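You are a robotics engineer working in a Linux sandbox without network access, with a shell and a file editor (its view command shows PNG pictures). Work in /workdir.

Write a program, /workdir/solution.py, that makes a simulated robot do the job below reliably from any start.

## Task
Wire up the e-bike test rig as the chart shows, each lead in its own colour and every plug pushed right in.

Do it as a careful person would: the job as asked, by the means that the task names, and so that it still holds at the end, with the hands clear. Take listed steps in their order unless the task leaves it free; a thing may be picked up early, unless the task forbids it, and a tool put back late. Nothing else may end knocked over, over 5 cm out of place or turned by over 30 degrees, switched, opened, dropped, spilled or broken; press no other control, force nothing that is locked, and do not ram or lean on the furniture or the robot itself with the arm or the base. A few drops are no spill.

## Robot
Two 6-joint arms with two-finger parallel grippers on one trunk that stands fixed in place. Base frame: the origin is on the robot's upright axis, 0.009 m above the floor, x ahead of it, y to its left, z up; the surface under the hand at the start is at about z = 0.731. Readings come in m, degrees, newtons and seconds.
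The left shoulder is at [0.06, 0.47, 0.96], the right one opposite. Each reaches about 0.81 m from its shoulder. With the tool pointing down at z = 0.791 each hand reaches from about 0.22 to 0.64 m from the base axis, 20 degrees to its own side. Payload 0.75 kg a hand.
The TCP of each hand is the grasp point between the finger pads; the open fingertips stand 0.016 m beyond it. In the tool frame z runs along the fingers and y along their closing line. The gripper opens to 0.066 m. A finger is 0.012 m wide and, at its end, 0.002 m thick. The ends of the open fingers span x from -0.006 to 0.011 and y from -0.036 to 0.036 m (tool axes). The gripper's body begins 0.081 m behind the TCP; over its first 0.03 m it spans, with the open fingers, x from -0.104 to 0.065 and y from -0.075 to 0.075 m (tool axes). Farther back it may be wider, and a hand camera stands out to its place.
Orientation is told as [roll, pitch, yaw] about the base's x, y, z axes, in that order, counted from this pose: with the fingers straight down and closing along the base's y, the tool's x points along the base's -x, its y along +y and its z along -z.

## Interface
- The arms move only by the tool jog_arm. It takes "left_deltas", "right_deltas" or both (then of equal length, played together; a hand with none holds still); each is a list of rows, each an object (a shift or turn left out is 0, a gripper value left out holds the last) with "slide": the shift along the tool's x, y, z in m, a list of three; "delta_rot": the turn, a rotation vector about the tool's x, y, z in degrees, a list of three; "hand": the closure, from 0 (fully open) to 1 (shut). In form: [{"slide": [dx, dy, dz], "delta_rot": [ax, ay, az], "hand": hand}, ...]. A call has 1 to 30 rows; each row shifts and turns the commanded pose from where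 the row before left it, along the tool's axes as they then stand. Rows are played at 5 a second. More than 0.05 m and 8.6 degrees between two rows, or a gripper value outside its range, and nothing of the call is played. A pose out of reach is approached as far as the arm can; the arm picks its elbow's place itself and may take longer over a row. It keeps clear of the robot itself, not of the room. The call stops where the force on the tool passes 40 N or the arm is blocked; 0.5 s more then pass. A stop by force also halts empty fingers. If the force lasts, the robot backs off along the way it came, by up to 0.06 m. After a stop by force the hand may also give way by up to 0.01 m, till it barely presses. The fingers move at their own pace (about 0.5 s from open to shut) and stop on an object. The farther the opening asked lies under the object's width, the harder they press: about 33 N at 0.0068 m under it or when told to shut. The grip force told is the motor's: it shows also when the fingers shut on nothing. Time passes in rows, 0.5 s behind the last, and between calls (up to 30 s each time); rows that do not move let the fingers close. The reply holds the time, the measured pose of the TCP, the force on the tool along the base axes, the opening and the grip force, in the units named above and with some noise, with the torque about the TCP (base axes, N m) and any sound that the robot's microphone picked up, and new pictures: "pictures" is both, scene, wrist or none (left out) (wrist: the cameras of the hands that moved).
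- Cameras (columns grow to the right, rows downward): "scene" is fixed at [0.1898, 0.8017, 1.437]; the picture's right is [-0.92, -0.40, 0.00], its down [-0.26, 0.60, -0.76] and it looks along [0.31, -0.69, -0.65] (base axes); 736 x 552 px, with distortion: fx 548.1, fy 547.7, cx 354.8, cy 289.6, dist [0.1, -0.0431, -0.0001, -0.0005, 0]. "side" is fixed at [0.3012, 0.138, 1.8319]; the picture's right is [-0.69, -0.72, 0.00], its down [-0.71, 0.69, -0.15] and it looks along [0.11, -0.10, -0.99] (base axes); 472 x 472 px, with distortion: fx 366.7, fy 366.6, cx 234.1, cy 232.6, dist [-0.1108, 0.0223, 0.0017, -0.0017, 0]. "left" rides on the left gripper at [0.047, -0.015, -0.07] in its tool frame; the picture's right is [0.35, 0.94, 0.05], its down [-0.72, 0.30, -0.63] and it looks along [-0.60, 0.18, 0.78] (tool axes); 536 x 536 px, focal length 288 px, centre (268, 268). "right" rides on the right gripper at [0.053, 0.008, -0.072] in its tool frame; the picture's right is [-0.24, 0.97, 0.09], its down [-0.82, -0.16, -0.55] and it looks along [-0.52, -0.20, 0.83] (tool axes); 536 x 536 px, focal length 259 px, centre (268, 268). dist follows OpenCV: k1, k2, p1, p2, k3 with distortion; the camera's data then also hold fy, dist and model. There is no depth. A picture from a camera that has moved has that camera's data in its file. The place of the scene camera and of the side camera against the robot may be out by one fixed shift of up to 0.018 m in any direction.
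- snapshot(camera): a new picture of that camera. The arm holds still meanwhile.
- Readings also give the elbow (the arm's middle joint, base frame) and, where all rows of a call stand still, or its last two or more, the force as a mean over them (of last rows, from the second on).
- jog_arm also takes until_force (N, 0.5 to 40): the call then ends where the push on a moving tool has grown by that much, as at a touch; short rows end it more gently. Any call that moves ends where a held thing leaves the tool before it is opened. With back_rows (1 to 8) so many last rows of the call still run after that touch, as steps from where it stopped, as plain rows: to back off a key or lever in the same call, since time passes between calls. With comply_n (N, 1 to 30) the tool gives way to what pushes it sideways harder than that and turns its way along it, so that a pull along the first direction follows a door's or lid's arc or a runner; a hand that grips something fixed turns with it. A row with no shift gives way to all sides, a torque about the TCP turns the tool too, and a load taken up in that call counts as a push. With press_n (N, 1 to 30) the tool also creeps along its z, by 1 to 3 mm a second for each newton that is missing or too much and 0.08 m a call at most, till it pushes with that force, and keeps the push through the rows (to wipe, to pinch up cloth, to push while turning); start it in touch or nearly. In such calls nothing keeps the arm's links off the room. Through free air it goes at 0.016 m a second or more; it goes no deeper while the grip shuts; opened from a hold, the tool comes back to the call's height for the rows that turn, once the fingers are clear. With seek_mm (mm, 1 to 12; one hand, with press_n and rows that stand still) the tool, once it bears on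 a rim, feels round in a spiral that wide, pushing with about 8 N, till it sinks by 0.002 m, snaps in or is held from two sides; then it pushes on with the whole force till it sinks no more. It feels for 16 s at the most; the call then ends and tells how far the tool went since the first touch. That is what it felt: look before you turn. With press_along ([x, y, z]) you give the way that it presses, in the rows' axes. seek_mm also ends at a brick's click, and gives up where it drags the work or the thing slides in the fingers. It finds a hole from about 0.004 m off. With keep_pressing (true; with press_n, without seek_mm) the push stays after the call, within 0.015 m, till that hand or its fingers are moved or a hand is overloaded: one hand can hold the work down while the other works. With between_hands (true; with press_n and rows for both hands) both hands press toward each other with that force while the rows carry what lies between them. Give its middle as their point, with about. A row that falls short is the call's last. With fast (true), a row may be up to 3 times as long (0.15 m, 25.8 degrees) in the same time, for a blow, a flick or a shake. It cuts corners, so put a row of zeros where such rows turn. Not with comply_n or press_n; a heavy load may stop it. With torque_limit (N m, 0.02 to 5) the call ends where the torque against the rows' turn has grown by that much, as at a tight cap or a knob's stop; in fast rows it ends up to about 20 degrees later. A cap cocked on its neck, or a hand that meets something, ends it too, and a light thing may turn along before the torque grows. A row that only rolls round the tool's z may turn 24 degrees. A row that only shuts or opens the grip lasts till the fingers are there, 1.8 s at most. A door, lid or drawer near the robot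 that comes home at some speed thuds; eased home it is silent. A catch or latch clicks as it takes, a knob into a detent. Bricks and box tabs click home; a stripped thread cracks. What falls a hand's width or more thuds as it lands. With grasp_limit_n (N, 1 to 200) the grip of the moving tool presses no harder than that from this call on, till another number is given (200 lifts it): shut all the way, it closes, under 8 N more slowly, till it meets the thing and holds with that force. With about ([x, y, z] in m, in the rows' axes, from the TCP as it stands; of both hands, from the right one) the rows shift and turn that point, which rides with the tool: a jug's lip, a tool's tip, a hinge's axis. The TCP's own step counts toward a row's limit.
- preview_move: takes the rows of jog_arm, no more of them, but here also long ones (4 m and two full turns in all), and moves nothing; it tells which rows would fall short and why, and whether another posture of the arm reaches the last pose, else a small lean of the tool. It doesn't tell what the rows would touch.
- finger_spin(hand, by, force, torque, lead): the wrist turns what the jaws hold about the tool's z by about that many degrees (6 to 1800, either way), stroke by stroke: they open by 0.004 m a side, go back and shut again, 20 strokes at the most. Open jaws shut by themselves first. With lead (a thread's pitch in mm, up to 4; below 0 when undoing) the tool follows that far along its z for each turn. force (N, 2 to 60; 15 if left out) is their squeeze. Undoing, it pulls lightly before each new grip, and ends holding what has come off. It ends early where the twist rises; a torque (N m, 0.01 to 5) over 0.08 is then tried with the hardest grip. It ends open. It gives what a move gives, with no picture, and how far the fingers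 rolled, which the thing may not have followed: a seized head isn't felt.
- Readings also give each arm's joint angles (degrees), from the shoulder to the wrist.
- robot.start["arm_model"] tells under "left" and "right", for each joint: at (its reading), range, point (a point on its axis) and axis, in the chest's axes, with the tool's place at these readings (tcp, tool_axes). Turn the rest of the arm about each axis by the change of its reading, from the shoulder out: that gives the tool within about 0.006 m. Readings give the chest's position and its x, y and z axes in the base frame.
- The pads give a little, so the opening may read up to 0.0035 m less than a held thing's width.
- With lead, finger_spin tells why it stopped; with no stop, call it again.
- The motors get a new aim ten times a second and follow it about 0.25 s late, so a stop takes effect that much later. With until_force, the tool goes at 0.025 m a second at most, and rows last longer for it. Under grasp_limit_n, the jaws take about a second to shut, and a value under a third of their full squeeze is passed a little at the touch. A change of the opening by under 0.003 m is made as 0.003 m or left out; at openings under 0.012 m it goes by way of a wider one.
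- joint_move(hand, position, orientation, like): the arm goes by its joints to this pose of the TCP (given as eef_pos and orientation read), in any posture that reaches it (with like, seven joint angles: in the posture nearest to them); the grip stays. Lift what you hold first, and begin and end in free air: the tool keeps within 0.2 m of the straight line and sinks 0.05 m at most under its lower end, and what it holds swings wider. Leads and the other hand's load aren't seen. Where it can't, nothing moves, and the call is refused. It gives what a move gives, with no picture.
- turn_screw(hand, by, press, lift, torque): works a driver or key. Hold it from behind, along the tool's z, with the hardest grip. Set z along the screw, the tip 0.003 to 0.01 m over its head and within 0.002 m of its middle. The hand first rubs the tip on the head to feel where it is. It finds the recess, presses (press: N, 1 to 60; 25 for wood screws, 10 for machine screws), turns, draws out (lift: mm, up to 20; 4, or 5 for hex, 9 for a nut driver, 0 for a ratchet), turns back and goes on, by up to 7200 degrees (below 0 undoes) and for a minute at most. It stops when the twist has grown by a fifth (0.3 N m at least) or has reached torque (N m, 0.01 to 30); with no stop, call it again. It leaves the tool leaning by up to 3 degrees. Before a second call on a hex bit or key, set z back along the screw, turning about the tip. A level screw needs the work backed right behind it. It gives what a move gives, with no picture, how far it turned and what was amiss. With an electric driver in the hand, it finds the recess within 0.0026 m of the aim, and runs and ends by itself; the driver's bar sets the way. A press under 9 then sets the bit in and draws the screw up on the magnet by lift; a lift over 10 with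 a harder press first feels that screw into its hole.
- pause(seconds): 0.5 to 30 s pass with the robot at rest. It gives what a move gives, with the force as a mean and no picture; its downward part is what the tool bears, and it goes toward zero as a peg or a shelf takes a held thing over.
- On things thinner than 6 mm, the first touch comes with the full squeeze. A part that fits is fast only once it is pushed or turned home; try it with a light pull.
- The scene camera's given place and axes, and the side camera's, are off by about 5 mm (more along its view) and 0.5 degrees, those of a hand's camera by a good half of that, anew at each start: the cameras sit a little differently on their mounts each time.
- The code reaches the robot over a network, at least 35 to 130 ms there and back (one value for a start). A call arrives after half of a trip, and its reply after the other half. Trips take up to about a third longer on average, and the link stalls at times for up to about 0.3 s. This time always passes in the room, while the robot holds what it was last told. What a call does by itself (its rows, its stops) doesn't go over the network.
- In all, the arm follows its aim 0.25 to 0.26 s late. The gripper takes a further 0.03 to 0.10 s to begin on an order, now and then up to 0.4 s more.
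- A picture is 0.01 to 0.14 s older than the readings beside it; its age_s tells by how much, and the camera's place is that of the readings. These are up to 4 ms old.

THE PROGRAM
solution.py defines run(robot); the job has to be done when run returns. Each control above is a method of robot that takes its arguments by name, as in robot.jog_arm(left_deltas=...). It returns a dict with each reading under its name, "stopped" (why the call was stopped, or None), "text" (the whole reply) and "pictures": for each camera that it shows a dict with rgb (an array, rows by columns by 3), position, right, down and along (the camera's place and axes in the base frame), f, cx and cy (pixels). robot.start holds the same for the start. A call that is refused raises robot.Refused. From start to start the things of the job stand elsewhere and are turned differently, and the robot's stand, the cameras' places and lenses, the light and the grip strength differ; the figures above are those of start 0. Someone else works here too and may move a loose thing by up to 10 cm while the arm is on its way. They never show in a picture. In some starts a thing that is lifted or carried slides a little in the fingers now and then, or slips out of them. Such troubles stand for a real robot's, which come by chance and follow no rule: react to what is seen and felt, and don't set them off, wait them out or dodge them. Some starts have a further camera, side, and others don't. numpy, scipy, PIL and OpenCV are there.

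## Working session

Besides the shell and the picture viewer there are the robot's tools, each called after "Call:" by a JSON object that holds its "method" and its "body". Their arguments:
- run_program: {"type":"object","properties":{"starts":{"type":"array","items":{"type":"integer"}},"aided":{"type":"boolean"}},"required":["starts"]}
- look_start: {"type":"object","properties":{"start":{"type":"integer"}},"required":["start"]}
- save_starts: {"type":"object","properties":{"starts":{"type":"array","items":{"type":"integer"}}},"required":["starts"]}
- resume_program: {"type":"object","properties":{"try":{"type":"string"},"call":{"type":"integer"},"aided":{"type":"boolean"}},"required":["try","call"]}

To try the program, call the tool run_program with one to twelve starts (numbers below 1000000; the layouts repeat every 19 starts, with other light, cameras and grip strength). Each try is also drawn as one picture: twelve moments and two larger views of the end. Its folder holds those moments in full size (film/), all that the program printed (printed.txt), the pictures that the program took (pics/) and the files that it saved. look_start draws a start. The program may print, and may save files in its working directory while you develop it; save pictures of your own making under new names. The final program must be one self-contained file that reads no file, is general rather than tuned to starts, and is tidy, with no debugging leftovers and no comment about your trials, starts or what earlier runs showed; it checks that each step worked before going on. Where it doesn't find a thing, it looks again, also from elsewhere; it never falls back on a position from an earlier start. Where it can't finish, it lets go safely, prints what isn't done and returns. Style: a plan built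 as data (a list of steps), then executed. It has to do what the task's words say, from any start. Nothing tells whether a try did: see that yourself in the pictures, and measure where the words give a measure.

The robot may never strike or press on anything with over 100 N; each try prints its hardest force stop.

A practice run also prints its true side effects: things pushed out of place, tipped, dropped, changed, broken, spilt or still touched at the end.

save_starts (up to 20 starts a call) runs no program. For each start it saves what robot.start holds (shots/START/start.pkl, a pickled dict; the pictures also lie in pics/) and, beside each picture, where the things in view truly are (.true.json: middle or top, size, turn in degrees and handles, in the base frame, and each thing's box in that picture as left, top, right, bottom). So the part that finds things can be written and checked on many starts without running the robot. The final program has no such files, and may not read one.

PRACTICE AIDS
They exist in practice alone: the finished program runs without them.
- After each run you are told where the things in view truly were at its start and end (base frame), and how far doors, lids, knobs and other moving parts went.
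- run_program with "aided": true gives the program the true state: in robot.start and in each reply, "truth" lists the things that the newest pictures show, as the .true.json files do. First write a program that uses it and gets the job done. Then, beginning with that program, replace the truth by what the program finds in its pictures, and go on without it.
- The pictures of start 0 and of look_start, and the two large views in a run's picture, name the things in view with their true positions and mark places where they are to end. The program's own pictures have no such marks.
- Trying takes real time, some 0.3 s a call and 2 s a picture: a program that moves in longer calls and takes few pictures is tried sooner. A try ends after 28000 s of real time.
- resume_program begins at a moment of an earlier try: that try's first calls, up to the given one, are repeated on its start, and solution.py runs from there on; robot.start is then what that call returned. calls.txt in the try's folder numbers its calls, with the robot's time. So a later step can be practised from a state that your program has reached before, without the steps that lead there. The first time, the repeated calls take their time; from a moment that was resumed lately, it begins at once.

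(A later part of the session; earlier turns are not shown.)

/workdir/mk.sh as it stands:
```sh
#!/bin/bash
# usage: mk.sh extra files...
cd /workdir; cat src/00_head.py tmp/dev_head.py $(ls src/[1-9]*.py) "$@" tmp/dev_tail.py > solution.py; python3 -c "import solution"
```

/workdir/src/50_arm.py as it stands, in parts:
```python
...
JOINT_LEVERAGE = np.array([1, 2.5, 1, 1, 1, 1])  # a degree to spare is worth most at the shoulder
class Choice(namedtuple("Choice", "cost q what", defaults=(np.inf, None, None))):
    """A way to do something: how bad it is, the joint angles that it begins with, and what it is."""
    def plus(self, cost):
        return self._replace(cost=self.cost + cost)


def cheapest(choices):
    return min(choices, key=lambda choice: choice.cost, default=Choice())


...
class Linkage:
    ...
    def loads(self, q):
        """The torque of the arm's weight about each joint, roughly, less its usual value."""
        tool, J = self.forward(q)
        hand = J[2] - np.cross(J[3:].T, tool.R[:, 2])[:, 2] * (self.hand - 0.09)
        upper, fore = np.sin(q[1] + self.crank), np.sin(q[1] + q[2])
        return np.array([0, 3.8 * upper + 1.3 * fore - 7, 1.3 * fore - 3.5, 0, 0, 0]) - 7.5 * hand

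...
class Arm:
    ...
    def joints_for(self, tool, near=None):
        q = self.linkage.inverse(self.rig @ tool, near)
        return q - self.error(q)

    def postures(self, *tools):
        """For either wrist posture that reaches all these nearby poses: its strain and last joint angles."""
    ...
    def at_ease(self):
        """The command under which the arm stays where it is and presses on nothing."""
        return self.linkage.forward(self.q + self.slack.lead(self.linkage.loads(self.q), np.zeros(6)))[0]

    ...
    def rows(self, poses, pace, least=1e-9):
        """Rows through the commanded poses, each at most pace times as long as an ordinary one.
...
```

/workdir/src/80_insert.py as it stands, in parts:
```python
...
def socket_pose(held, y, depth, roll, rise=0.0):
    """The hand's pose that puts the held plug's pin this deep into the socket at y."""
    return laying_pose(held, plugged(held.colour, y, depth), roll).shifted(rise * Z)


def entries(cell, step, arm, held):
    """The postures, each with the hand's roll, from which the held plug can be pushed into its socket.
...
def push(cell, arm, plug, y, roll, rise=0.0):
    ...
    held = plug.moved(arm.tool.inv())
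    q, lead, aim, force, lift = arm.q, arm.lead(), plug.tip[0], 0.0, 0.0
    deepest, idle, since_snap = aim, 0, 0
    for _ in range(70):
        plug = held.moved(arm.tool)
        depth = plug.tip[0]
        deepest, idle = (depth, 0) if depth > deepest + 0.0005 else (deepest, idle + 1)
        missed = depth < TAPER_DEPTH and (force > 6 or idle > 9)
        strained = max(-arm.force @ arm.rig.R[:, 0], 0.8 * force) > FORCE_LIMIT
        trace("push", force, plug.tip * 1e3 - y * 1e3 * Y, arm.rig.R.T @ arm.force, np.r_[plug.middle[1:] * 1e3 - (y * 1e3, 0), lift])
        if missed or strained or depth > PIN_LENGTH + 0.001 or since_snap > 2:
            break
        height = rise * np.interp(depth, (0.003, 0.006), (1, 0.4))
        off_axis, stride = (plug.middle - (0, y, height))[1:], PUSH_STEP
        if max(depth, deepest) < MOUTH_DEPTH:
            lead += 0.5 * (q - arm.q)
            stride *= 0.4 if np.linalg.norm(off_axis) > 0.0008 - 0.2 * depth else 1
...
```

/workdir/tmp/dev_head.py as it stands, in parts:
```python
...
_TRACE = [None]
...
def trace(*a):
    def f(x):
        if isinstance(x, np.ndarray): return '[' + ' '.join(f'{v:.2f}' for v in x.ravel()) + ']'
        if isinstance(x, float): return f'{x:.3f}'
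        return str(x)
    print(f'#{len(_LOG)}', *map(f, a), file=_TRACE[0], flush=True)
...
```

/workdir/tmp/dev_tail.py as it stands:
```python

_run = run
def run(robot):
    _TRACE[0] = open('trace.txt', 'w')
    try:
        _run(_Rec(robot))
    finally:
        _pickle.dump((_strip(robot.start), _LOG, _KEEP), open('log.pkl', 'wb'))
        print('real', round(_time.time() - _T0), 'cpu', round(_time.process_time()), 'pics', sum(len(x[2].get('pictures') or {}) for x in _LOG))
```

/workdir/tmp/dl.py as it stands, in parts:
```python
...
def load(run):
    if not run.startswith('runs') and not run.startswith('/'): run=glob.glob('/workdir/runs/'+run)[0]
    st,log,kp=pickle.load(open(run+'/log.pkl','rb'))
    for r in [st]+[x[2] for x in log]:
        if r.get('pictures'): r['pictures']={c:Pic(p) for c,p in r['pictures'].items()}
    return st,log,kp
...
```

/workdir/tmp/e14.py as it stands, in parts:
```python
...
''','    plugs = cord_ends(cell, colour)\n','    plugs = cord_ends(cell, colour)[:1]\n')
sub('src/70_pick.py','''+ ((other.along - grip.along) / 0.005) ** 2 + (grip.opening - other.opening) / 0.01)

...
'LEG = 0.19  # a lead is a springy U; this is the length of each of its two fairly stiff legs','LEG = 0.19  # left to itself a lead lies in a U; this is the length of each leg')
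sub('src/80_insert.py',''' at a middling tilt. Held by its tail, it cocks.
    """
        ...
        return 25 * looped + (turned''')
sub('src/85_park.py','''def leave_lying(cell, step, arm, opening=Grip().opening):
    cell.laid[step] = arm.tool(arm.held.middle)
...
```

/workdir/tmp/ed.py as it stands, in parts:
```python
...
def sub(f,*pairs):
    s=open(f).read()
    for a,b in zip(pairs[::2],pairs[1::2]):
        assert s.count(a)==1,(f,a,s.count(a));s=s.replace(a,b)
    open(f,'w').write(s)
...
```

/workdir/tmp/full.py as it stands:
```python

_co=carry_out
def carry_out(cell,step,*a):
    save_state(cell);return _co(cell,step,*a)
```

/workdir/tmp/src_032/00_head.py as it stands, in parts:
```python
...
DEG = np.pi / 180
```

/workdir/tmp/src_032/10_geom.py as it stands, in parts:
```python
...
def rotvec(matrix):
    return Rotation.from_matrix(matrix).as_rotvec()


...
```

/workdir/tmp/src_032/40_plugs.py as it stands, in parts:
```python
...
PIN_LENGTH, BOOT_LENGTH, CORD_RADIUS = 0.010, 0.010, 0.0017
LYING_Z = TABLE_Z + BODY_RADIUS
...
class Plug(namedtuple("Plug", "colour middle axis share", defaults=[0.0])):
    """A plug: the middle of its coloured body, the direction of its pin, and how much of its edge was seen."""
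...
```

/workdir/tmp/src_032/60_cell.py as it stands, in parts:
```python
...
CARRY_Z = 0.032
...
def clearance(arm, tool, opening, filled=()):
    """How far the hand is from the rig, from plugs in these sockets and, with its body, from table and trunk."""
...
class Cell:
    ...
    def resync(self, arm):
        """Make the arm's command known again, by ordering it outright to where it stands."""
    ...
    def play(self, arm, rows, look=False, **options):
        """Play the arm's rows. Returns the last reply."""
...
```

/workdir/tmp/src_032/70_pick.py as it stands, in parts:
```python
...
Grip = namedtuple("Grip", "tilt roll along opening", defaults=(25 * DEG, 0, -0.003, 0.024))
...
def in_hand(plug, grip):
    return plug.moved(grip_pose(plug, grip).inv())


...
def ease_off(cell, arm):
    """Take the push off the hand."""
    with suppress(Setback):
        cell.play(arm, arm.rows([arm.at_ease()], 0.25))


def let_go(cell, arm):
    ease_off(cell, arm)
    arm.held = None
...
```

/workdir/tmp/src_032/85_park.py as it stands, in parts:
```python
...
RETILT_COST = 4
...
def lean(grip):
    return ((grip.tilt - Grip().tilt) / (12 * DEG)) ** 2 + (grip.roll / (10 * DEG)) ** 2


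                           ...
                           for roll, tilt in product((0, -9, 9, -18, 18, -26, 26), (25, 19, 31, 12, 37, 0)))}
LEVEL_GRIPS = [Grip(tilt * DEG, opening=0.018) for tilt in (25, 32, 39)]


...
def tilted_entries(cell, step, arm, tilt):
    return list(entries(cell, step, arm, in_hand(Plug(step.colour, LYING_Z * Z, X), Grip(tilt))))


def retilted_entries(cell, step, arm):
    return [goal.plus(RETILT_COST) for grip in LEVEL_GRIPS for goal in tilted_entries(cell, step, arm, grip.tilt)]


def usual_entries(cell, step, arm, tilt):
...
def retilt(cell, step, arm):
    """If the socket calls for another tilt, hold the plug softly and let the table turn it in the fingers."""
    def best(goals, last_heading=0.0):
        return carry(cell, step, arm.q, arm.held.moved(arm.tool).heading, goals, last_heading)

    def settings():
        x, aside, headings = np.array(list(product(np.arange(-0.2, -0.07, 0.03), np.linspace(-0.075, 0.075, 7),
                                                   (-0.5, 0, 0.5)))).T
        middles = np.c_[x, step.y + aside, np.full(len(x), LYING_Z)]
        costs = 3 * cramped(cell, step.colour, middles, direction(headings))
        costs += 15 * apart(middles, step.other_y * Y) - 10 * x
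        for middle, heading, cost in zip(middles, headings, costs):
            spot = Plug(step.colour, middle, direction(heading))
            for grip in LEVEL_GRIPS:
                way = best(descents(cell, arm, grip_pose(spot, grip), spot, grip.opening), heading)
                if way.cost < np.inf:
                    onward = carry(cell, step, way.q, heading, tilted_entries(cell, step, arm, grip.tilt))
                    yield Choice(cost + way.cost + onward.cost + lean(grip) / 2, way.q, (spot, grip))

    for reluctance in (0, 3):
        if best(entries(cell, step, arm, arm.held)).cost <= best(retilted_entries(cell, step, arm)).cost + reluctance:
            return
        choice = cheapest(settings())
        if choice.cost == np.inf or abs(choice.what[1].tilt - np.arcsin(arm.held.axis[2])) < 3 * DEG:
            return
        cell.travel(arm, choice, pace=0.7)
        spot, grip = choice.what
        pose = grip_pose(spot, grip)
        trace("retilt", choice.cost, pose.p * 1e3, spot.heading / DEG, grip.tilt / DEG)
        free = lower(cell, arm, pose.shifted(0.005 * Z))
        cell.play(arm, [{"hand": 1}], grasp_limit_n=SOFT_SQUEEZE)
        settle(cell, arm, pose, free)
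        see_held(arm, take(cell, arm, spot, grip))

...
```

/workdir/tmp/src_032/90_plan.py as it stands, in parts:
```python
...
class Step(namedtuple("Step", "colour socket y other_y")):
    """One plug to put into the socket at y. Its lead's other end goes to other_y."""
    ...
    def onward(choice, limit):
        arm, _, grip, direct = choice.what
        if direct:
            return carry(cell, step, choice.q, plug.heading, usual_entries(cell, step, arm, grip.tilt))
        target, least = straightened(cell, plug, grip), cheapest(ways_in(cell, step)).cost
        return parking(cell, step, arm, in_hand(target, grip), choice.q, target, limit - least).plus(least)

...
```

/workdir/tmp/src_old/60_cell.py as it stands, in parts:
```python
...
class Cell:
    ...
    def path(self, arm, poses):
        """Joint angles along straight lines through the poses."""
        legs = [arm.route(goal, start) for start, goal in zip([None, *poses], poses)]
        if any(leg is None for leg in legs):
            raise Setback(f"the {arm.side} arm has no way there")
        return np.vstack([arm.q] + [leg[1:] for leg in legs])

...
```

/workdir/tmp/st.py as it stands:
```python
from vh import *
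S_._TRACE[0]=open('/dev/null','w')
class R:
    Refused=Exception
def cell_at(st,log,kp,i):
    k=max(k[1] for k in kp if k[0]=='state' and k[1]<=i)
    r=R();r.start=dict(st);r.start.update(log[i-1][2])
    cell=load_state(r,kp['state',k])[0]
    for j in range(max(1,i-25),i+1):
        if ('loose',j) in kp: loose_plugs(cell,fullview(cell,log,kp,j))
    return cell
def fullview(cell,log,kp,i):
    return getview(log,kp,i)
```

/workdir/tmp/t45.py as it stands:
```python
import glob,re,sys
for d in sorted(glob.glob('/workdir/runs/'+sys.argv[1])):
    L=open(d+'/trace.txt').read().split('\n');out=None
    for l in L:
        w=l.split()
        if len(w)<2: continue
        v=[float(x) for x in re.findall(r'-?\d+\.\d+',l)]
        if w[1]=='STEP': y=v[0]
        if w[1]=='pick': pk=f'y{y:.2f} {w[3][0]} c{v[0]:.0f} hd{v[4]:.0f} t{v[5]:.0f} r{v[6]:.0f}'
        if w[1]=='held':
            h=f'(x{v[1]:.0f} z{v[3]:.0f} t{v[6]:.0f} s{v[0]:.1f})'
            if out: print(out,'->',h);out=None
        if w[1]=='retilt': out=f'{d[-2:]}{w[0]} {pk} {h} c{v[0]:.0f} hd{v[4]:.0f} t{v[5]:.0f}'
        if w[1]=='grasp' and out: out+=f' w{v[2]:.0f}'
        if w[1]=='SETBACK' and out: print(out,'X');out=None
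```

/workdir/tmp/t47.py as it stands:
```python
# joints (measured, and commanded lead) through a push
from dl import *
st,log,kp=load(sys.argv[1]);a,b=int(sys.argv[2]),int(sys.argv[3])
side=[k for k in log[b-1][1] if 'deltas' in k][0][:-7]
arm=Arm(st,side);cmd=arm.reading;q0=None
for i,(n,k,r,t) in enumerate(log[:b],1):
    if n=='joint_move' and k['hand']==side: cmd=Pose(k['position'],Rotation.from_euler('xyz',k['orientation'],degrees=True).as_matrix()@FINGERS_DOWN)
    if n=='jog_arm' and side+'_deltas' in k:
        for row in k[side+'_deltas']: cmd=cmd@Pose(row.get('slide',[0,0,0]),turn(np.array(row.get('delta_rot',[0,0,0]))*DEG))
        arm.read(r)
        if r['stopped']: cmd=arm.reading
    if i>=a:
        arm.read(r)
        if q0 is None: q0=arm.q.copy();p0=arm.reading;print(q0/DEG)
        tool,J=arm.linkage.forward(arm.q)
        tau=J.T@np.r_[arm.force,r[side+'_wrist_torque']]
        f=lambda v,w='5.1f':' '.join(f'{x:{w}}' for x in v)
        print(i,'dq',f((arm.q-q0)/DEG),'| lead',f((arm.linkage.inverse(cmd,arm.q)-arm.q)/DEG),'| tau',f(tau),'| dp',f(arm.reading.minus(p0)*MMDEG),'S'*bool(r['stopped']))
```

```bash
cd /workdir/tmp && python3 t45.py '02[67]*' | head -40; ls -d src_*; grep -n "def retilt" -A42 src_027/85_park.py 2>/dev/null | tail -16; cat t18.py
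```

```text
10#404 y0.35 l c9 hd97 t0 r0 (x-3 z12 t-6 s0.7) c5 hd0 t25 w13 -> (x-10 z6 t54 s0.5)
11#236 y0.10 r c8 hd110 t12 r-9 (x-3 z13 t13 s0.8) c4 hd29 t32 w11 -> (x14 z19 t30 s1.0)
11#867 y-0.35 r c9 hd-20 t12 r0 (x2 z10 t13 s0.8) c6 hd-29 t25 w12 -> (x7 z-7 t29 s0.6)
11#902 y-0.35 r c9 hd-21 t0 r0 (x5 z4 t1 s0.7) c6 hd-29 t25 w11 -> (x-6 z8 t11 s0.2)
12#365 y0.06 r c11 hd155 t19 r-9 (x8 z13 t13 s0.8) c11 hd29 t32 w8 X
12#389 y0.06 l c5 hd-110 t25 r0 (x-1 z8 t-9 s0.7) c6 hd-29 t25 w11 -> (x10 z-14 t54 s0.5)
12#415 y0.06 l c9 hd179 t12 r0 (x8 z3 t1 s0.6) c8 hd0 t25 w9 X
13#378 y0.27 r c16 hd79 t37 r0 (x-1 z9 t36 s0.9) c21 hd29 t32 w11 -> (x1 z12 t37 s0.9)
13#454 y0.35 l c6 hd77 t12 r0 (x-1 z11 t9 s0.8) c7 hd0 t32 w12 -> (x-7 z12 t24 s1.0)
13#530 y0.06 r c6 hd-129 t25 r0 (x-3 z8 t26 s0.7) c7 hd0 t25 w11 -> (x4 z10 t29 s0.9)
15#136 y0.10 l c12 hd87 t0 r-9 (x2 z9 t1 s0.7) c2 hd29 t25 w11 -> (x3 z23 t26 s0.9)
17#460 y-0.02 l c16 hd58 t0 r18 (x1 z13 t10 s0.7) c6 hd29 t32 w12 -> (x16 z19 t18 s1.0)
27#30 y0.10 l c8 hd128 t12 r-9 (x1 z8 t10 s0.7) c3 hd29 t25 w11 -> (x14 z15 t14 s1.0)
27#42 y0.10 l c8 hd128 t12 r-9 (x14 z15 t14 s1.0) c2 hd29 t25 w6 X
27#281 y-0.06 l c9 hd101 t0 r0 (x-2 z10 t-5 s0.7) c5 hd-29 t25 w0 X
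27#344 y-0.18 l c15 hd116 t12 r-9 (x2 z11 t13 s0.8) c11 hd-29 t32 w11 -> (x-2 z7 t39 s0.9)
27#357 y-0.18 l c15 hd116 t12 r-9 (x-2 z7 t39 s0.9) c9 hd-29 t32 w11 -> (x4 z7 t43 s0.9)
30#207 y0.10 r c10 hd118 t12 r-9 (x-1 z10 t14 s0.7) c8 hd29 t32 w11 -> (x14 z21 t29 s1.0)
30#492 y-0.02 l c8 hd58 t12 r9 (x0 z11 t14 s0.8) c7 hd0 t32 w11 -> (x0 z9 t25 s0.9)
31#416 y0.06 r c17 hd101 t31 r-9 (x4 z9 t42 s0.9) c17 hd29 t32 w12 -> (x-1 z11 t29 s1.0)
31#466 y-0.35 r c7 hd-82 t12 r9 (x2 z9 t11 s0.7) c5 hd-29 t25 w12 -> (x-3 z10 t36 s0.3)
36#556 y0.06 l c6 hd-97 t25 r0 (x-6 z8 t19 s0.9) c6 hd0 t25 w12 -> (x-1 z8 t9 s0.3)
47#64 y0.18 l c7 hd95 t12 r-9 (x4 z11 t9 s0.8) c2 hd29 t25 w11 -> (x7 z17 t24 s0.9)
47#409 y-0.27 r c1 hd-76 t19 r0 (x4 z11 t15 s0.8) c5 hd-29 t25 w0 X
47#431 y-0.27 r c1 hd-56 t19 r0 (x5 z10 t13 s0.8) c5 hd-29 t25 w0 X
47#469 y-0.27 r c2 hd-62 t19 r-9 (x7 z13 t13 s0.9) c5 hd-29 t25 X
47#846 y0.27 l c8 hd66 t19 r-9 (x8 z16 t11 s0.8) c5 hd29 t25 w11 -> (x10 z18 t23 s0.9)
51#36 y0.10 l c11 hd110 t0 r0 (x-1 z8 t2 s0.7) c3 hd29 t25 w12 -> (x-2 z6 t17 s1.0)
51#305 y-0.10 l c7 hd83 t37 r0 (x-0 z8 t41 s0.9) c9 hd-29 t32 w12 -> (x10 z17 t39 s1.0)
51#469 y-0.35 r c6 hd-75 t12 r9 (x0 z11 t10 s0.8) c5 hd-29 t25 w12 -> (x-2 z7 t24 s0.4)
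src_015
src_020
src_024
src_025
src_026
src_031
src_032
src_old
from st import *
import io,re
np.set_printoptions(precision=1,suppress=True,linewidth=200)
def test(run,i,cord=False):
    st,log,kp=load(run);S_._TRACE[0]=io.StringIO();cell=cell_at(st,log,kp,i)
    l=[l for l in open(glob.glob('/workdir/runs/'+run)[0]+'/trace.txt') if ' STEP ' in l and int(l.split()[0][1:])<i][-1].replace('np.float64(','')
    colour=re.search("colour='(\\w+)",l)[1];y=float(re.search(' y=([-.0-9]+)',l)[1]);oy=float(re.search('other_y=([-.0-9]+)',l)[1])
    P=[]
    for j in sorted((k[1] for k in kp if k[0]=='loose' and k[1]<=i),reverse=True)[:4]:
        P=P or [p for p in loose_plugs(cell,fullview(cell,log,kp,j)) if p.colour==colour]
    S_._TRACE[0]=sys.stdout
    step=Step(colour,'',y,oy);t=time.time();print(run,i,colour,y,end=' ')
    try:
        c=cheapest(choose_pick(cell,step,p,cord) for p in P);arm,plug,g,d=c.what
        print(round(c.cost,1),arm.side,plug.middle*1e3,round(plug.heading/DEG),np.array(g[:3])/(DEG,DEG,1e-3),d,c.q/DEG)
        def fly(a,q,**k):
            P=a.linkage.route(a.q,q);print('     room',round(min(map(a.linkage.room,P))/DEG),'clear',round(1e3*min(clearance(a,a.tool_at(x),.012) for x in P)),end='');a.q=q
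        cell.fly=fly;cell.rest=lambda a:0;arm.q=c.q
        if not d:
            tg=straightened(cell,plug,g);h=in_hand(tg,g);p=parking(cell,step,arm,h,c.q,tg);s=h.moved(p.what);print('   park',round(p.cost,1),s.middle*1e3,round(s.heading/DEG),'prospect',round(prospect(cell,step,*s.middle[:2],s.heading),1))
            if oy not in cell.filled: S_._hoist(cell,arm,p.q,s.middle-SPAN*s.axis)
        elif oy not in cell.filled: S_._hoist(cell,arm,carry(cell,step,arm.q,plug.heading,usual_entries(cell,step,arm,g.tilt)).q,landing(cell,step))
    except Setback as e: print(repr(e))
    print('   t',round(time.time()-t,1))
for a in sys.argv[1:]:
    r,i=a.split('#');test(r,int(i.rstrip('c')),i.endswith('c'))
```

```bash
cd /workdir && ./mk.sh tmp/full.py && cd tmp && cat > t52.py <<'E'
from st import *
import io
S_._TRACE[0]=io.StringIO()
st,log,kp=load(sys.argv[1]);cell=cell_at(st,log,kp,int(sys.argv[2]));y=float(sys.argv[3])
step=Step('green','',y,0)
print(cell.arms[0].rig.p,rotvec(cell.arms[0].rig.R)/DEG,cell.arms[0].linkage.low/DEG,cell.arms[0].linkage.high/DEG,cell.filled)
for arm in cell.arms:
    print(arm.side,arm.zeros/DEG)
    for tilt in (19,25,32,39,46,53):
        held=in_hand(Plug('green',LYING_Z*Z,X),Grip(tilt*DEG));o=[]
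        for roll in np.arange(-63,64,7)*DEG:
            home=socket_pose(held,y,PIN_LENGTH,roll);q=arm.joints_for(home);L=arm.linkage
            c=cheapest(arm.postures(home,socket_pose(held,y,-.04,roll,CARRY_Z))).cost
            cl=clearance(arm,home,.024,cell.filled.keys()-{y})
            sp=np.r_[np.minimum(q-L.low,L.high-q)*JOINT_LEVERAGE,q[2]-L.crank-14*DEG]
            o.append(f'{c:4.0f}' if c<np.inf and cl>.001 else '  cl' if c<np.inf else f'  j{np.argmin(sp)+1}')
        print(tilt,''.join(o))
E
python3 t52.py 032_start13 320 0.2698
```

```text
[ 0.631 -0.277  0.785] [ 0.     0.    -3.078] [-175. -104.    2. -175. -105. -175.] [175.  70. 178. 175. 126. 175.] {np.float64(-0.059879999999999996): 'orange', -0.3548: 'orange', np.float64(0.0998): 'yellow', 0.1848: 'yellow', np.float64(-0.0998): 'blue', -0.1848: 'blue'}
left [-0.    -0.322 -0.199 -1.854  0.098  2.781]
19   j2  j2  j2  j2  j2  j2  j2  j2  j2  j2  j2  j2  j2  j2  j2  j2  j2  j2  j2
25   j2  j6  j2  j2  j2  j2  j2  j2  j2  j2  j2  j2  j2  j2  j2  j2  j2  j2  j2
32   cl  cl   3   3  j2  j2  j2  j2  j2  j2  j2  j2  j2  j2  j2  j2  j2  j2  j2
39   cl   4  10  13   3  j2  j2  j2  j2  j2  j2  j2  j2  j2  j2  j2  j2  j2  j2
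46   cl  cl  cl  cl  cl  cl  j2  j2  j2  j2  j2  j2  j2  j2  j2  j2  j2  j2  j2
53   cl  cl  cl  cl  cl  cl  j2  j2  j2  j2  j2  j2  j2  j2  j2  j2  j2  j2  j2
right [-0.    -0.324 -0.036 -1.802 -1.579 -0.104]
19   j2  j2  j2  j2  j2  j2  j2  j2  j2  j2  j2  j2  j2  j2  j2  j2  j2  j2  j2
25   j2  j2  j2  j2  j2  j2  j2  j2  j2  j2  j2  j2  j2  j2  j2  j2  j2  j6  j2
32   j2  j2  j2  j2  j2  j2  j2  j2  j2  j2  j2  j2  j2  j2  j2   3  10  cl  cl
39   j2  j2  j2  j2  j2  j2  j2  j2  j2  j2  j2  j2  j2  j2   3   6  17  cl  cl
46   j2  j2  j2  j2  j2  j2  j2  j2  j2  j2  j2  j2  j2  j2  cl  cl  cl  cl  cl
53   j2  j2  j2  j2  j2  j2  j2  j2  j2  j2  j2  j2  j2  j2  cl  cl  cl  cl  cl
```

```bash
cd /workdir/tmp && sed -i "s/f'  j{np.argmin(sp)+1}'/(f' {q[1]\/DEG:3.0f}' if np.argmin(sp)==1 else f'  j{np.argmin(sp)+1}')/" t52.py && python3 t52.py 032_start13 320 0.2698 | tail -14; python3 t52.py 032_start20 690 -0.2698 | tail -14; cat st.py | head -40; ls ../shots | wc -l
```

```text
left [-0.    -0.322 -0.199 -1.854  0.098  2.781]
19   76  75  77  82  80  79  78  77  77  77  77  78  78  79  80  81  82  84  85
25   71  j6  70  71  77  80  79  78  78  78  78  78  79  79  80  81  83  84  85
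32   cl  cl   3   3  69  73  80  79  79  79  79  79  80  80  81  82  83  85  86
39   cl   4  10  13   3  68  73  80  80  80  80  80  81  81  82  83  84  85  87
46   cl  cl  cl  cl  cl  cl  69  75  82  82  82  82  82  83  84  84  85  86  88
53   cl  cl  cl  cl  cl  cl  69  72  79  83  83  84  84  84  85  86  87  88  89
right [-0.    -0.324 -0.036 -1.802 -1.579 -0.104]
19   85  83  82  81  80  79  78  77  77  77  77  77  78  79  80  81  75  73  73
25   85  84  82  81  80  79  78  78  78  77  77  78  78  79  79  71  69  j6  70
32   86  84  83  82  81  80  79  79  78  78  78  79  79  77  70   3  10  cl  cl
39   86  85  84  83  82  81  80  80  80  80  80  80  81  70   3   6  17  cl  cl
46   87  86  85  84  83  82  82  81  81  81  81  82  73  69  cl  cl  cl  cl  cl
53   88  87  86  85  85  84  84  83  83  83  83  79  72  69  cl  cl  cl  cl  cl
left [ 0.    -0.082 -0.633  1.239 -3.402 -3.533]
19   86  84  83  81  80  78  78  77  77  77  77  77  78  78  79  80  82  83  84
25   87  85  83  81  80  79  78  78  77  77  77  78  78  79  80  81  82  83  84
32   78  81  84  82  81  80  79  79  78  78  78  79  79  80  81  81  83  84  85
39   77  78  83  83  82  81  80  80  79  79  79  80  80  81  81  82  83  84  85
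46   77  78  82  85  83  83  82  81  81  81  81  81  81  82  83  83  84  85  86
53   80  81  87  86  85  84  83  83  83  82  82  83  83  83  84  85  85  86  87
right [ 0.    -0.286  0.021  2.481 -0.011 -0.764]
19   85  84  82  81  80  79  78  77  77  77  77  77  78  79  80  81  80  78  79
25   86  84  83  81  80  79  79  78  78  77  78  78  79  79  73  71  j6  71  72
32   86  85  83  82  81  80  80  79  79  79  79  79  72   5   2   2   2  cl  cl
39   87  86  84  83  82  81  81  80  80  80  80  70   2   1   6   7   2  cl  cl
46   88  87  86  85  84  83  82  82  82  76  69   2   0  cl  cl  cl  cl  cl  cl
53   89  88  87  86  85  85  84  84  76  70  cl  cl  cl  cl  cl  cl  cl  cl  cl
from vh import *
S_._TRACE[0]=open('/dev/null','w')
class R:
    Refused=Exception
def cell_at(st,log,kp,i):
    k=max(k[1] for k in kp if k[0]=='state' and k[1]<=i)
    r=R();r.start=dict(st);r.start.update(log[i-1][2])
    cell=load_state(r,kp['state',k])[0]
    for j in range(max(1,i-25),i+1):
        if ('loose',j) in kp: loose_plugs(cell,fullview(cell,log,kp,j))
    return cell
def fullview(cell,log,kp,i):
    return getview(log,kp,i)
62
```

```bash
cd /workdir/tmp && ls ../shots/13 ../shots/13/pics; python3 -c "
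import json;d=json.load(open('../shots/13/pics/000_scene.true.json'))
for t in (d if isinstance(d,list) else d['things']):
    if 'plug' not in t['name'] and 'lead' not in t['name']: print(t)
" | cut -c1-250 | head -20; du -sh ../shots ../runs; df -h /workdir | tail -1; grep -l "shots" t*.py
```

```text
../shots/13:
pics
start.pkl

../shots/13/pics:
000_left.json
000_left.png
000_left.true.json
000_right.json
000_right.png
000_right.true.json
000_scene.json
000_scene.png
000_scene.true.json
000_side.json
000_side.png
000_side.true.json
330M	../shots
7.2G	../runs
/dev/vda        252G  9.1G   73G  12% /
t19.py
t23.py
```

```bash
cd /workdir/tmp && cat t19.py t23.py | head -50; head -c 600 ../shots/13/pics/000_scene.true.json
```

```text
import json,numpy as np,os,pickle
np.set_printoptions(precision=3,suppress=True,linewidth=200)
D={}
for s in sorted(map(int,os.listdir('../shots'))):
  T=json.load(open(f'../shots/{s}/pics/000_scene.true.json'))['things']
  P=np.array([t['centre'] for t in T if 'plug' in t['name']]);D[s]=P
  st=pickle.load(open(f'../shots/{s}/start.pkl','rb'))
  D[s]=(P,st['pictures']['scene']['position'],st['left_eef_pos'],st['right_eef_pos'])
m13=D[13][0].mean(0)-(.638,-.274,.787)
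for s in sorted(D,key=lambda s:(s%19,s)):
  P,c,l,r=D[s];print(s%19,s,len(P),P.mean(0)-m13 if len(P) else None,np.array(c),np.array(l[:2]),np.array(r[:2]))
import json,numpy as np,os,pickle,cv2
np.set_printoptions(precision=0,suppress=True,linewidth=200)
H={"red": 0, "orange": 22, "yellow": 46, "green": 122, "blue": 220, "purple": 288}
rows=[]
for s in sorted(map(int,os.listdir('../shots'))):
  for cam in ('scene','left','right'):
    T=json.load(open(f'../shots/{s}/pics/000_{cam}.true.json'))['things'];im=cv2.imread(f'../shots/{s}/pics/000_{cam}.png')[...,::-1].astype(np.float32)
    r=np.full((2,6),np.nan)
    for k,c in enumerate(H):
        px=[];bg=[]
        for t in T:
            if t['name']==c+' plug' and 'box' in t:
                l,u,rr,b=t['box'];p=im[max(u,0):b+1,max(l,0):rr+1].reshape(-1,3)
                if not len(p): continue
                hsv=cv2.cvtColor(p[None],cv2.COLOR_RGB2HSV)[0];m=(hsv[:,1]>.5)&(np.abs((hsv[:,0]-H[c]+180)%360-180)<25)&(hsv[:,2]>50)
                px+=list(p[m]);bg+=list(p[(hsv[:,1]<.35)&(hsv[:,2]>70)])
        if len(px)>25 and len(bg)>10:
            for j,w in enumerate((1,np.median(bg,axis=0))):
                h=cv2.cvtColor(np.float32(np.array(px)/w)[None],cv2.COLOR_RGB2HSV)[0,:,0];r[j,k]=np.median((h-H[c]+180)%360-180)+H[c]
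    rows.append((s,cam,r))
for j in (0,1):
  for cam in ('scene','left','right'):
    A=np.array([r[j] for s,c,r in rows if c==cam]);print(j,cam,'n',np.sum(~np.isnan(A),0),'min',np.nanmin(A,0),'mean',np.nanmean(A,0),'max',np.nanmax(A,0),'gaps',np.nanmin(np.diff(A),0)[:2])
for s,c,r in rows:
    if s in (38,20,7,0,13) : print(s,c,r[0],r[1])
{"time_s": 0.0, "things": [{"name": "yellow lead", "centre": [0.532, -0.351, 0.752], "corners": [[0.478, -0.263, 0.756], [0.54, -0.437, 0.752], [0.576, -0.416, 0.752], [0.524, -0.248, 0.756]], "top_z": 0.756, "box": [350, 301, 428, 380]}, {"name": "yellow plug", "centre": [0.471, -0.242, 0.756], "size": [0.013, 0.012, 0.048], "yaw": 19.0, "tilt": 90, "foot_top_z": [0.75, 0.763], "box": [339, 295, 352, 312]}, {"name": "yellow plug", "centre": [0.517, -0.227, 0.756], "size": [0.013, 0.012, 0.048], "yaw": 28.0, "tilt": 90, "foot_top_z": [0.75, 0.763], "box": [361, 287, 375, 303]}, {"name": "red l
```

Call:
{"method": "save_starts", "body": {"starts": [1000,1001,1002,1003,1004,1005,1006,1007,1008,1009,1010,1011,1012,1013,1014,1015,1016,1017,1018,1019]}}

```text
shots/1000: start.pkl, pics/000_scene.true.json, pics/000_right.true.json, pics/000_left.true.json, pics/000_side.true.json
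shots/1001: start.pkl, pics/000_scene.true.json, pics/000_right.true.json, pics/000_left.true.json, pics/000_side.true.json
shots/1002: start.pkl, pics/000_scene.true.json, pics/000_right.true.json, pics/000_left.true.json, pics/000_side.true.json
shots/1003: start.pkl, pics/000_scene.true.json, pics/000_right.true.json, pics/000_left.true.json, pics/000_side.true.json
shots/1004: start.pkl, pics/000_scene.true.json, pics/000_right.true.json, pics/000_left.true.json, pics/000_side.true.json
shots/1005: start.pkl, pics/000_scene.true.json, pics/000_right.true.json, pics/000_left.true.json, pics/000_side.true.json
shots/1006: start.pkl, pics/000_scene.true.json, pics/000_right.true.json, pics/000_left.true.json, pics/000_side.true.json
shots/1007: start.pkl, pics/000_scene.true.json, pics/000_right.true.json, pics/000_left.true.json, pics/000_side.true.json
shots/1008: start.pkl, pics/000_scene.true.json, pics/000_right.true.json, pics/000_left.true.json, pics/000_side.true.json
shots/1009: start.pkl, pics/000_scene.true.json, pics/000_right.true.json, pics/000_left.true.json, pics/000_side.true.json
shots/1010: start.pkl, pics/000_scene.true.json, pics/000_right.true.json, pics/000_left.true.json, pics/000_side.true.json
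shots/1011: start.pkl, pics/000_scene.true.json, pics/000_right.true.json, pics/000_left.true.json, pics/000_side.true.json
shots/1012: start.pkl, pics/000_scene.true.json, pics/000_right.true.json, pics/000_left.true.json, pics/000_side.true.json
shots/1013: start.pkl, pics/000_scene.true.json, pics/000_right.true.json, pics/000_left.true.json, pics/000_side.true.json
shots/1014: start.pkl, pics/000_scene.true.json, pics/000_right.true.json, pics/000_left.true.json, pics/000_side.true.json
shots/1015: start.pkl, pics/000_scene.true.json, pics/000_right.true.json, pics/000_left.true.json, pics/000_side.true.json
shots/1016: start.pkl, pics/000_scene.true.json, pics/000_right.true.json, pics/000_left.true.json, pics/000_side.true.json
shots/1017: start.pkl, pics/000_scene.true.json, pics/000_right.true.json, pics/000_left.true.json, pics/000_side.true.json
shots/1018: start.pkl, pics/000_scene.true.json, pics/000_right.true.json, pics/000_left.true.json, pics/000_side.true.json
shots/1019: start.pkl, pics/000_scene.true.json, pics/000_right.true.json, pics/000_left.true.json, pics/000_side.true.json
```

Call:
{"method": "save_starts", "body": {"starts": [1020,1021,1022,1023,1024,1025,1026,1027,1028,1029,1030,1031,1032,1033,1034,1035,1036,1037,1038,1039]}}

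```text
shots/1020: start.pkl, pics/000_scene.true.json, pics/000_right.true.json, pics/000_left.true.json, pics/000_side.true.json
shots/1021: start.pkl, pics/000_scene.true.json, pics/000_right.true.json, pics/000_left.true.json, pics/000_side.true.json
shots/1022: start.pkl, pics/000_scene.true.json, pics/000_right.true.json, pics/000_left.true.json, pics/000_side.true.json
shots/1023: start.pkl, pics/000_scene.true.json, pics/000_right.true.json, pics/000_left.true.json, pics/000_side.true.json
shots/1024: start.pkl, pics/000_scene.true.json, pics/000_right.true.json, pics/000_left.true.json, pics/000_side.true.json
shots/1025: start.pkl, pics/000_scene.true.json, pics/000_right.true.json, pics/000_left.true.json, pics/000_side.true.json
shots/1026: start.pkl, pics/000_scene.true.json, pics/000_right.true.json, pics/000_left.true.json, pics/000_side.true.json
shots/1027: start.pkl, pics/000_scene.true.json, pics/000_right.true.json, pics/000_left.true.json, pics/000_side.true.json
shots/1028: start.pkl, pics/000_scene.true.json, pics/000_right.true.json, pics/000_left.true.json, pics/000_side.true.json
shots/1029: start.pkl, pics/000_scene.true.json, pics/000_right.true.json, pics/000_left.true.json, pics/000_side.true.json
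shots/1030: start.pkl, pics/000_scene.true.json, pics/000_right.true.json, pics/000_left.true.json, pics/000_side.true.json
shots/1031: start.pkl, pics/000_scene.true.json, pics/000_right.true.json, pics/000_left.true.json, pics/000_side.true.json
shots/1032: start.pkl, pics/000_scene.true.json, pics/000_right.true.json, pics/000_left.true.json, pics/000_side.true.json
shots/1033: start.pkl, pics/000_scene.true.json, pics/000_right.true.json, pics/000_left.true.json, pics/000_side.true.json
shots/1034: start.pkl, pics/000_scene.true.json, pics/000_right.true.json, pics/000_left.true.json, pics/000_side.true.json
shots/1035: start.pkl, pics/000_scene.true.json, pics/000_right.true.json, pics/000_left.true.json, pics/000_side.true.json
shots/1036: start.pkl, pics/000_scene.true.json, pics/000_right.true.json, pics/000_left.true.json, pics/000_side.true.json
shots/1037: start.pkl, pics/000_scene.true.json, pics/000_right.true.json, pics/000_left.true.json, pics/000_side.true.json
shots/1038: start.pkl, pics/000_scene.true.json, pics/000_right.true.json, pics/000_left.true.json, pics/000_side.true.json
shots/1039: start.pkl, pics/000_scene.true.json, pics/000_right.true.json, pics/000_left.true.json, pics/000_side.true.json
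```

Call:
{"method": "save_starts", "body": {"starts": [1040,1041,1042,1043,1044,1045,1046,1047,1048,1049,1050,1051,1052,1053,1054,1055,1056,1057,1058,1059]}}

```text
shots/1040: start.pkl, pics/000_scene.true.json, pics/000_right.true.json, pics/000_left.true.json, pics/000_side.true.json
shots/1041: start.pkl, pics/000_scene.true.json, pics/000_right.true.json, pics/000_left.true.json, pics/000_side.true.json
shots/1042: start.pkl, pics/000_scene.true.json, pics/000_right.true.json, pics/000_left.true.json, pics/000_side.true.json
shots/1043: start.pkl, pics/000_scene.true.json, pics/000_right.true.json, pics/000_left.true.json, pics/000_side.true.json
shots/1044: start.pkl, pics/000_scene.true.json, pics/000_right.true.json, pics/000_left.true.json, pics/000_side.true.json
shots/1045: start.pkl, pics/000_scene.true.json, pics/000_right.true.json, pics/000_left.true.json, pics/000_side.true.json
shots/1046: start.pkl, pics/000_scene.true.json, pics/000_right.true.json, pics/000_left.true.json, pics/000_side.true.json
shots/1047: start.pkl, pics/000_scene.true.json, pics/000_right.true.json, pics/000_left.true.json, pics/000_side.true.json
shots/1048: start.pkl, pics/000_scene.true.json, pics/000_right.true.json, pics/000_left.true.json, pics/000_side.true.json
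shots/1049: start.pkl, pics/000_scene.true.json, pics/000_right.true.json, pics/000_left.true.json, pics/000_side.true.json
shots/1050: start.pkl, pics/000_scene.true.json, pics/000_right.true.json, pics/000_left.true.json, pics/000_side.true.json
shots/1051: start.pkl, pics/000_scene.true.json, pics/000_right.true.json, pics/000_left.true.json, pics/000_side.true.json
shots/1052: start.pkl, pics/000_scene.true.json, pics/000_right.true.json, pics/000_left.true.json, pics/000_side.true.json
shots/1053: start.pkl, pics/000_scene.true.json, pics/000_right.true.json, pics/000_left.true.json, pics/000_side.true.json
shots/1054: start.pkl, pics/000_scene.true.json, pics/000_right.true.json, pics/000_left.true.json, pics/000_side.true.json
shots/1055: start.pkl, pics/000_scene.true.json, pics/000_right.true.json, pics/000_left.true.json, pics/000_side.true.json
shots/1056: start.pkl, pics/000_scene.true.json, pics/000_right.true.json, pics/000_left.true.json, pics/000_side.true.json
shots/1057: start.pkl, pics/000_scene.true.json, pics/000_right.true.json, pics/000_left.true.json, pics/000_side.true.json
shots/1058: start.pkl, pics/000_scene.true.json, pics/000_right.true.json, pics/000_left.true.json, pics/000_side.true.json
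shots/1059: start.pkl, pics/000_scene.true.json, pics/000_right.true.json, pics/000_left.true.json, pics/000_side.true.json
```

```bash
cd /workdir/tmp && cat > t53.py <<'E'
# stands: rig pose for each saved start (from runs of the same layout), worst socket reach
import json,numpy as np,os,pickle,glob,collections
from scipy.spatial.transform import Rotation
np.set_printoptions(precision=2,suppress=True,linewidth=200)
rigs=pickle.load(open('rigs.pkl','rb')) if os.path.exists('rigs.pkl') else {}
for d in sorted(glob.glob('../runs/0*'),reverse=True):
    s=int(d.split('start')[1])
    if s in rigs or not os.path.exists(d+'/log.pkl') or d[8:11]<'013': continue
    kp=pickle.load(open(d+'/log.pkl','rb'))[2];ks=[k for k in kp if k[0]=='state']
    if ks:
        a=pickle.loads(kp[max(ks)])[0];rigs[s]=np.mean([np.r_[x['rig'][0],np.degrees(Rotation.from_matrix(x['rig'][1]).as_rotvec()[2])] for x in a.values()],0)
pickle.dump(rigs,open('rigs.pkl','wb'))
def leads(s):
    o={}
    for f in glob.glob(f'../shots/{s}/pics/*.true.json'):
        o.update({t['name']:np.array(t['centre']) for t in json.load(open(f))['things'] if 'lead' in t['name']})
    return o
S=sorted(map(int,os.listdir('../shots')));G=collections.defaultdict(list)
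for s in S:
    ref=[r for r in rigs if r%19==s%19 and r in S]
    if not ref: G[s%19,None].append(s);continue
    a,b=leads(s),leads(ref[0]);d=np.array([a[k]-b[k] for k in a if k in b]);sh=np.median(d,0)
    G[s%19,tuple((rigs[ref[0]][[0,1,3]]+np.r_[sh[:2].round(2),0]).round(3))].append(s)
Y=np.array([.02,.06,.1,.185,.27,.355]);Y=np.r_[Y,-Y];rows=[]
for (l,r),ss in G.items():
    if r is None: print(l,'?',ss);continue
    a=np.radians(r[2]);P=np.c_[r[0]-Y*np.sin(a),r[1]+Y*np.cos(a)]
    R=np.minimum(*[np.hypot(*(P-(.06,k*.47)).T) for k in(1,-1)]);rows.append((R.max(),l,np.array(r),Y[R.argmax()],ss))
for r in sorted(rows,key=lambda r:-r[0])[:24]: print(round(r[0],3),*r[1:])
print(len(rows),len(S),sum(len(r[4])==1 for r in rows))
E
python3 t53.py
```

```text
2 ? [2, 21, 40, 1009, 1028, 1047]
5 ? [5, 24, 1012, 1031, 1050]
6 ? [6, 25, 1013, 1032, 1051]
0.761 11 [ 0.67  0.36 -0.57] -0.355 [1037]
0.756 13 [ 0.65 -0.27 -2.  ] 0.27 [13, 146]
0.752 1 [0.63 0.24 7.45] -0.27 [20]
0.746 16 [ 0.64 -0.27 -1.31] 0.27 [16]
0.735 0 [ 0.67  0.41 -1.63] -0.355 [38, 114, 152, 171, 1007]
0.727 9 [ 0.62 -0.31 -5.58] 0.355 [28, 1035]
0.718 14 [0.63 0.13 0.43] -0.1 [1002]
0.715 4 [ 0.63 -0.24  0.32] 0.27 [1030]
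0.714 13 [ 0.67  0.43 -2.  ] -0.355 [32, 1001]
0.708 15 [ 0.64 -0.22  6.07] 0.185 [34]
0.701 10 [ 0.62 -0.24  3.54] 0.27 [10, 29]
0.693 8 [ 0.62 -0.15  5.84] 0.185 [1015]
0.689 12 [ 0.64  0.45 -3.98] 0.355 [1000, 1038]
0.686 3 [ 0.58 -0.09  5.27] 0.1 [3, 1010, 1029]
0.683 15 [0.56 0.02 6.07] -0.02 [15, 1022, 1041]
0.683 0 [ 0.56  0.11 -1.63] -0.1 [0, 57, 76, 190, 1026, 1045]
0.68 0 [ 0.55 -0.09 -1.63] 0.1 [19, 95, 133, 209]
0.677 13 [ 0.56  0.03 -2.  ] -0.02 [51, 89, 127, 165, 184, 222]
0.675 1 [0.55 0.03 7.45] -0.02 [1, 39, 1008]
0.675 13 [ 0.56 -0.07 -2.  ] 0.06 [1020]
0.675 9 [ 0.54 -0.1  -5.58] 0.1 [1016, 1054]
0.675 9 [ 0.56  0.1  -5.58] -0.1 [9]
0.671 10 [0.54 0.1  3.54] -0.1 [1036, 1055]
0.671 10 [0.54 0.1  3.54] -0.1 [1017]
45 122 16
```

```bash
cd /workdir/tmp && cat > e1.py <<'E'
from ed import *
sub('src/85_park.py','''LEVEL_GRIPS = [Grip(tilt * DEG, opening=0.018) for tilt in (25, 32, 39)]
''','',
'''def retilted_entries(cell, step, arm):
    return [goal.plus(RETILT_COST) for grip in LEVEL_GRIPS for goal in tilted_entries(cell, step, arm, grip.tilt)]
''','''def steeper(tilt):
    return [other for other in np.array([25, 32, 38]) * DEG if other > tilt + 3 * DEG]


def retilted_entries(cell, step, arm, tilt):
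    return [goal.plus(RETILT_COST) for other in steeper(tilt) for goal in tilted_entries(cell, step, arm, other)]
''',
'''retilted_entries(cell, step, arm)


def other''','''retilted_entries(cell, step, arm, tilt)


def other''',
'''If the socket calls for another tilt,''','''If the socket calls for more tilt,''',
'''            for grip in LEVEL_GRIPS:
''','''            for wanted in steeper(tilt):
                grip = Grip(wanted + 6 * DEG, opening=0.018)  # the plug does not turn quite all the way
''',
'''tilted_entries(cell, step, arm, grip.tilt))
                    yield Choice(cost + way.cost + onward.cost + lean(grip) / 2, way.q, (spot, grip))''','''tilted_entries(cell, step, arm, wanted))
                    yield Choice(cost + way.cost + onward.cost + lean(grip) / 4, way.q, (spot, grip))''',
'''        if best(entries(cell, step, arm, arm.held)).cost <= best(retilted_entries(cell, step, arm)).cost + reluctance:
            return
        choice = cheapest(settings())
        if choice.cost == np.inf or abs(choice.what[1].tilt - np.arcsin(arm.held.axis[2])) < 3 * DEG:
            return
''','''        tilt = np.arcsin(arm.held.axis[2])
        as_it_is, retilted = best(entries(cell, step, arm, arm.held)), best(retilted_entries(cell, step, arm, tilt))
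        choice = cheapest(settings() if retilted.cost + reluctance < as_it_is.cost else ())
        if choice.cost == np.inf:
            return
''')
sub('src/80_insert.py','0.8 * force','0.7 * force')
E
python3 e1.py; python3 t47.py 032_start13 452 464 | cut -c1-200;  grep -E '^#(427|428|46[0-5]) ' ../runs/032_start13/trace.txt | grep -v slack | cut -c1-330; python3 lg.py 032_start13 452 465
```

```text
#428 cal left 27 [1.66 3.76 0.42 -0.02 0.76 -0.01] 6.385
#428 seen green 0.270 0.917 [5.98 0.79 1.24] [0.86 0.73]
#460 !! 739.800 left hand out of reach, approached as far as the arm can: row 1 (row 1: joint 2 at its end (1 is at the shoulder); short by 0.006 m and 0.0 degrees)
#464 SETBACK the left arm did not follow
#464 STEP Step(colour='green', socket='DISPLAY', y=0.2698, other_y=np.float64(-0.01996))
#465 cal left 36 [0.99 -0.47 0.66 0.07 0.25 -0.51] 3.428
#465 seen green 0.270 0.153 [9.00 -5.95 2.01] [-1.39 0.38]
#465 SETBACK the plug has come out of the socket
#465 STEP Step(colour='green', socket='DISPLAY', y=0.2698, other_y=np.float64(-0.01996))
452 jog_a l 1 [617   0 788] [  39.8   68.4   38.2    2.8   28.6 -131.5] F [-30  10  -2] w 11.5 
453 jog_a l 8 [617  -1 788] [  39.7   68.8   37.1    3.5   29.8 -131.9] F [-9  7  2] w 11.5 
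454 jog_a l 5 [618  -1 789] [  39.7   69.2   35.9    3.1   30.9 -131.2] F [-14  17   5] w 11.5 
455 jog_a l 2 [618  -1 788] [  39.8   69.4   35.5    2.9   31.2 -130.8] F [-10  18   5] w 11.5 
456 jog_a l 2 [618  -1 788] [  39.7   69.6   35.2    3.    31.5 -130.9] F [-11  18   6] w 11.5 
457 jog_a l 2 [618  -1 788] [  39.7   69.8   34.6    3.    32.  -130.9] F [-17  25  10] w 11.5 
458 jog_a l 2 [618  -1 788] [  39.7   69.9   34.4    3.    32.2 -130.9] F [-12  22   9] w 11.5 
459 jog_a l 2 [618  -1 788] [  39.8   69.9   34.4    2.8   32.2 -130.7] F [-7 19  9] w 11.5 
460 jog_a l 2 [618  -1 788] [  39.8   69.9   34.4    2.8   32.2 -130.7] F [-7 19  9] w 11.5 
461 jog_a l 1 [618  -1 788] [  39.8   69.9   34.4    2.8   32.2 -130.7] F [-7 18  9] w 11.5 
462 jog_a l 1 [560 -65 787] [  46.5   70.2   34.4    3.4   31.3 -131.5] F [0 0 2] w 24.6 
463 jog_a l 12 [ 476 -107  819] [  54.    59.8   48.9    2.    27.8 -129.6] F [ 7 -9 -3] w 24.4 
464 joint l 0 [ 479 -105  819] [  53.6   59.8   48.9    2.3   27.6 -130.2] F [ 0  0 -1] w 24.4 
465 jog_a l 5 [567   8 821] [  42.7   52.4   65.4   -5.3   15.  -123.1] F [ 6 -6 -3] w 24.6 Traceback (most recent call last):
  File "/workdir/tmp/t47.py", line 4, in <module>
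    side=[k for k in log[b-1][1] if 'deltas' in k][0][:-7]
         ~~~~~~~~~~~~~~~~~~~~~~~~~~~~~~~~~~~~~~~~~^^^
IndexError: list index out of range
```

```bash
cd /workdir/tmp && cat > e1.py <<'E'
from ed import *
sub('src/80_insert.py' if 0 else 'src/70_pick.py','''        cell.play(arm, arm.rows([arm.at_ease()], 0.25))
''','''        cell.play(arm, arm.rows([arm.at_ease()], 0.25))
    if np.linalg.norm(arm.force[:2]) > 9:
        trace("resync", arm.force)
        cell.resync(arm)
''')
E
python3 e1.py; cd ..; ./mk.sh tmp/full.py
```

```text
(no output)
```

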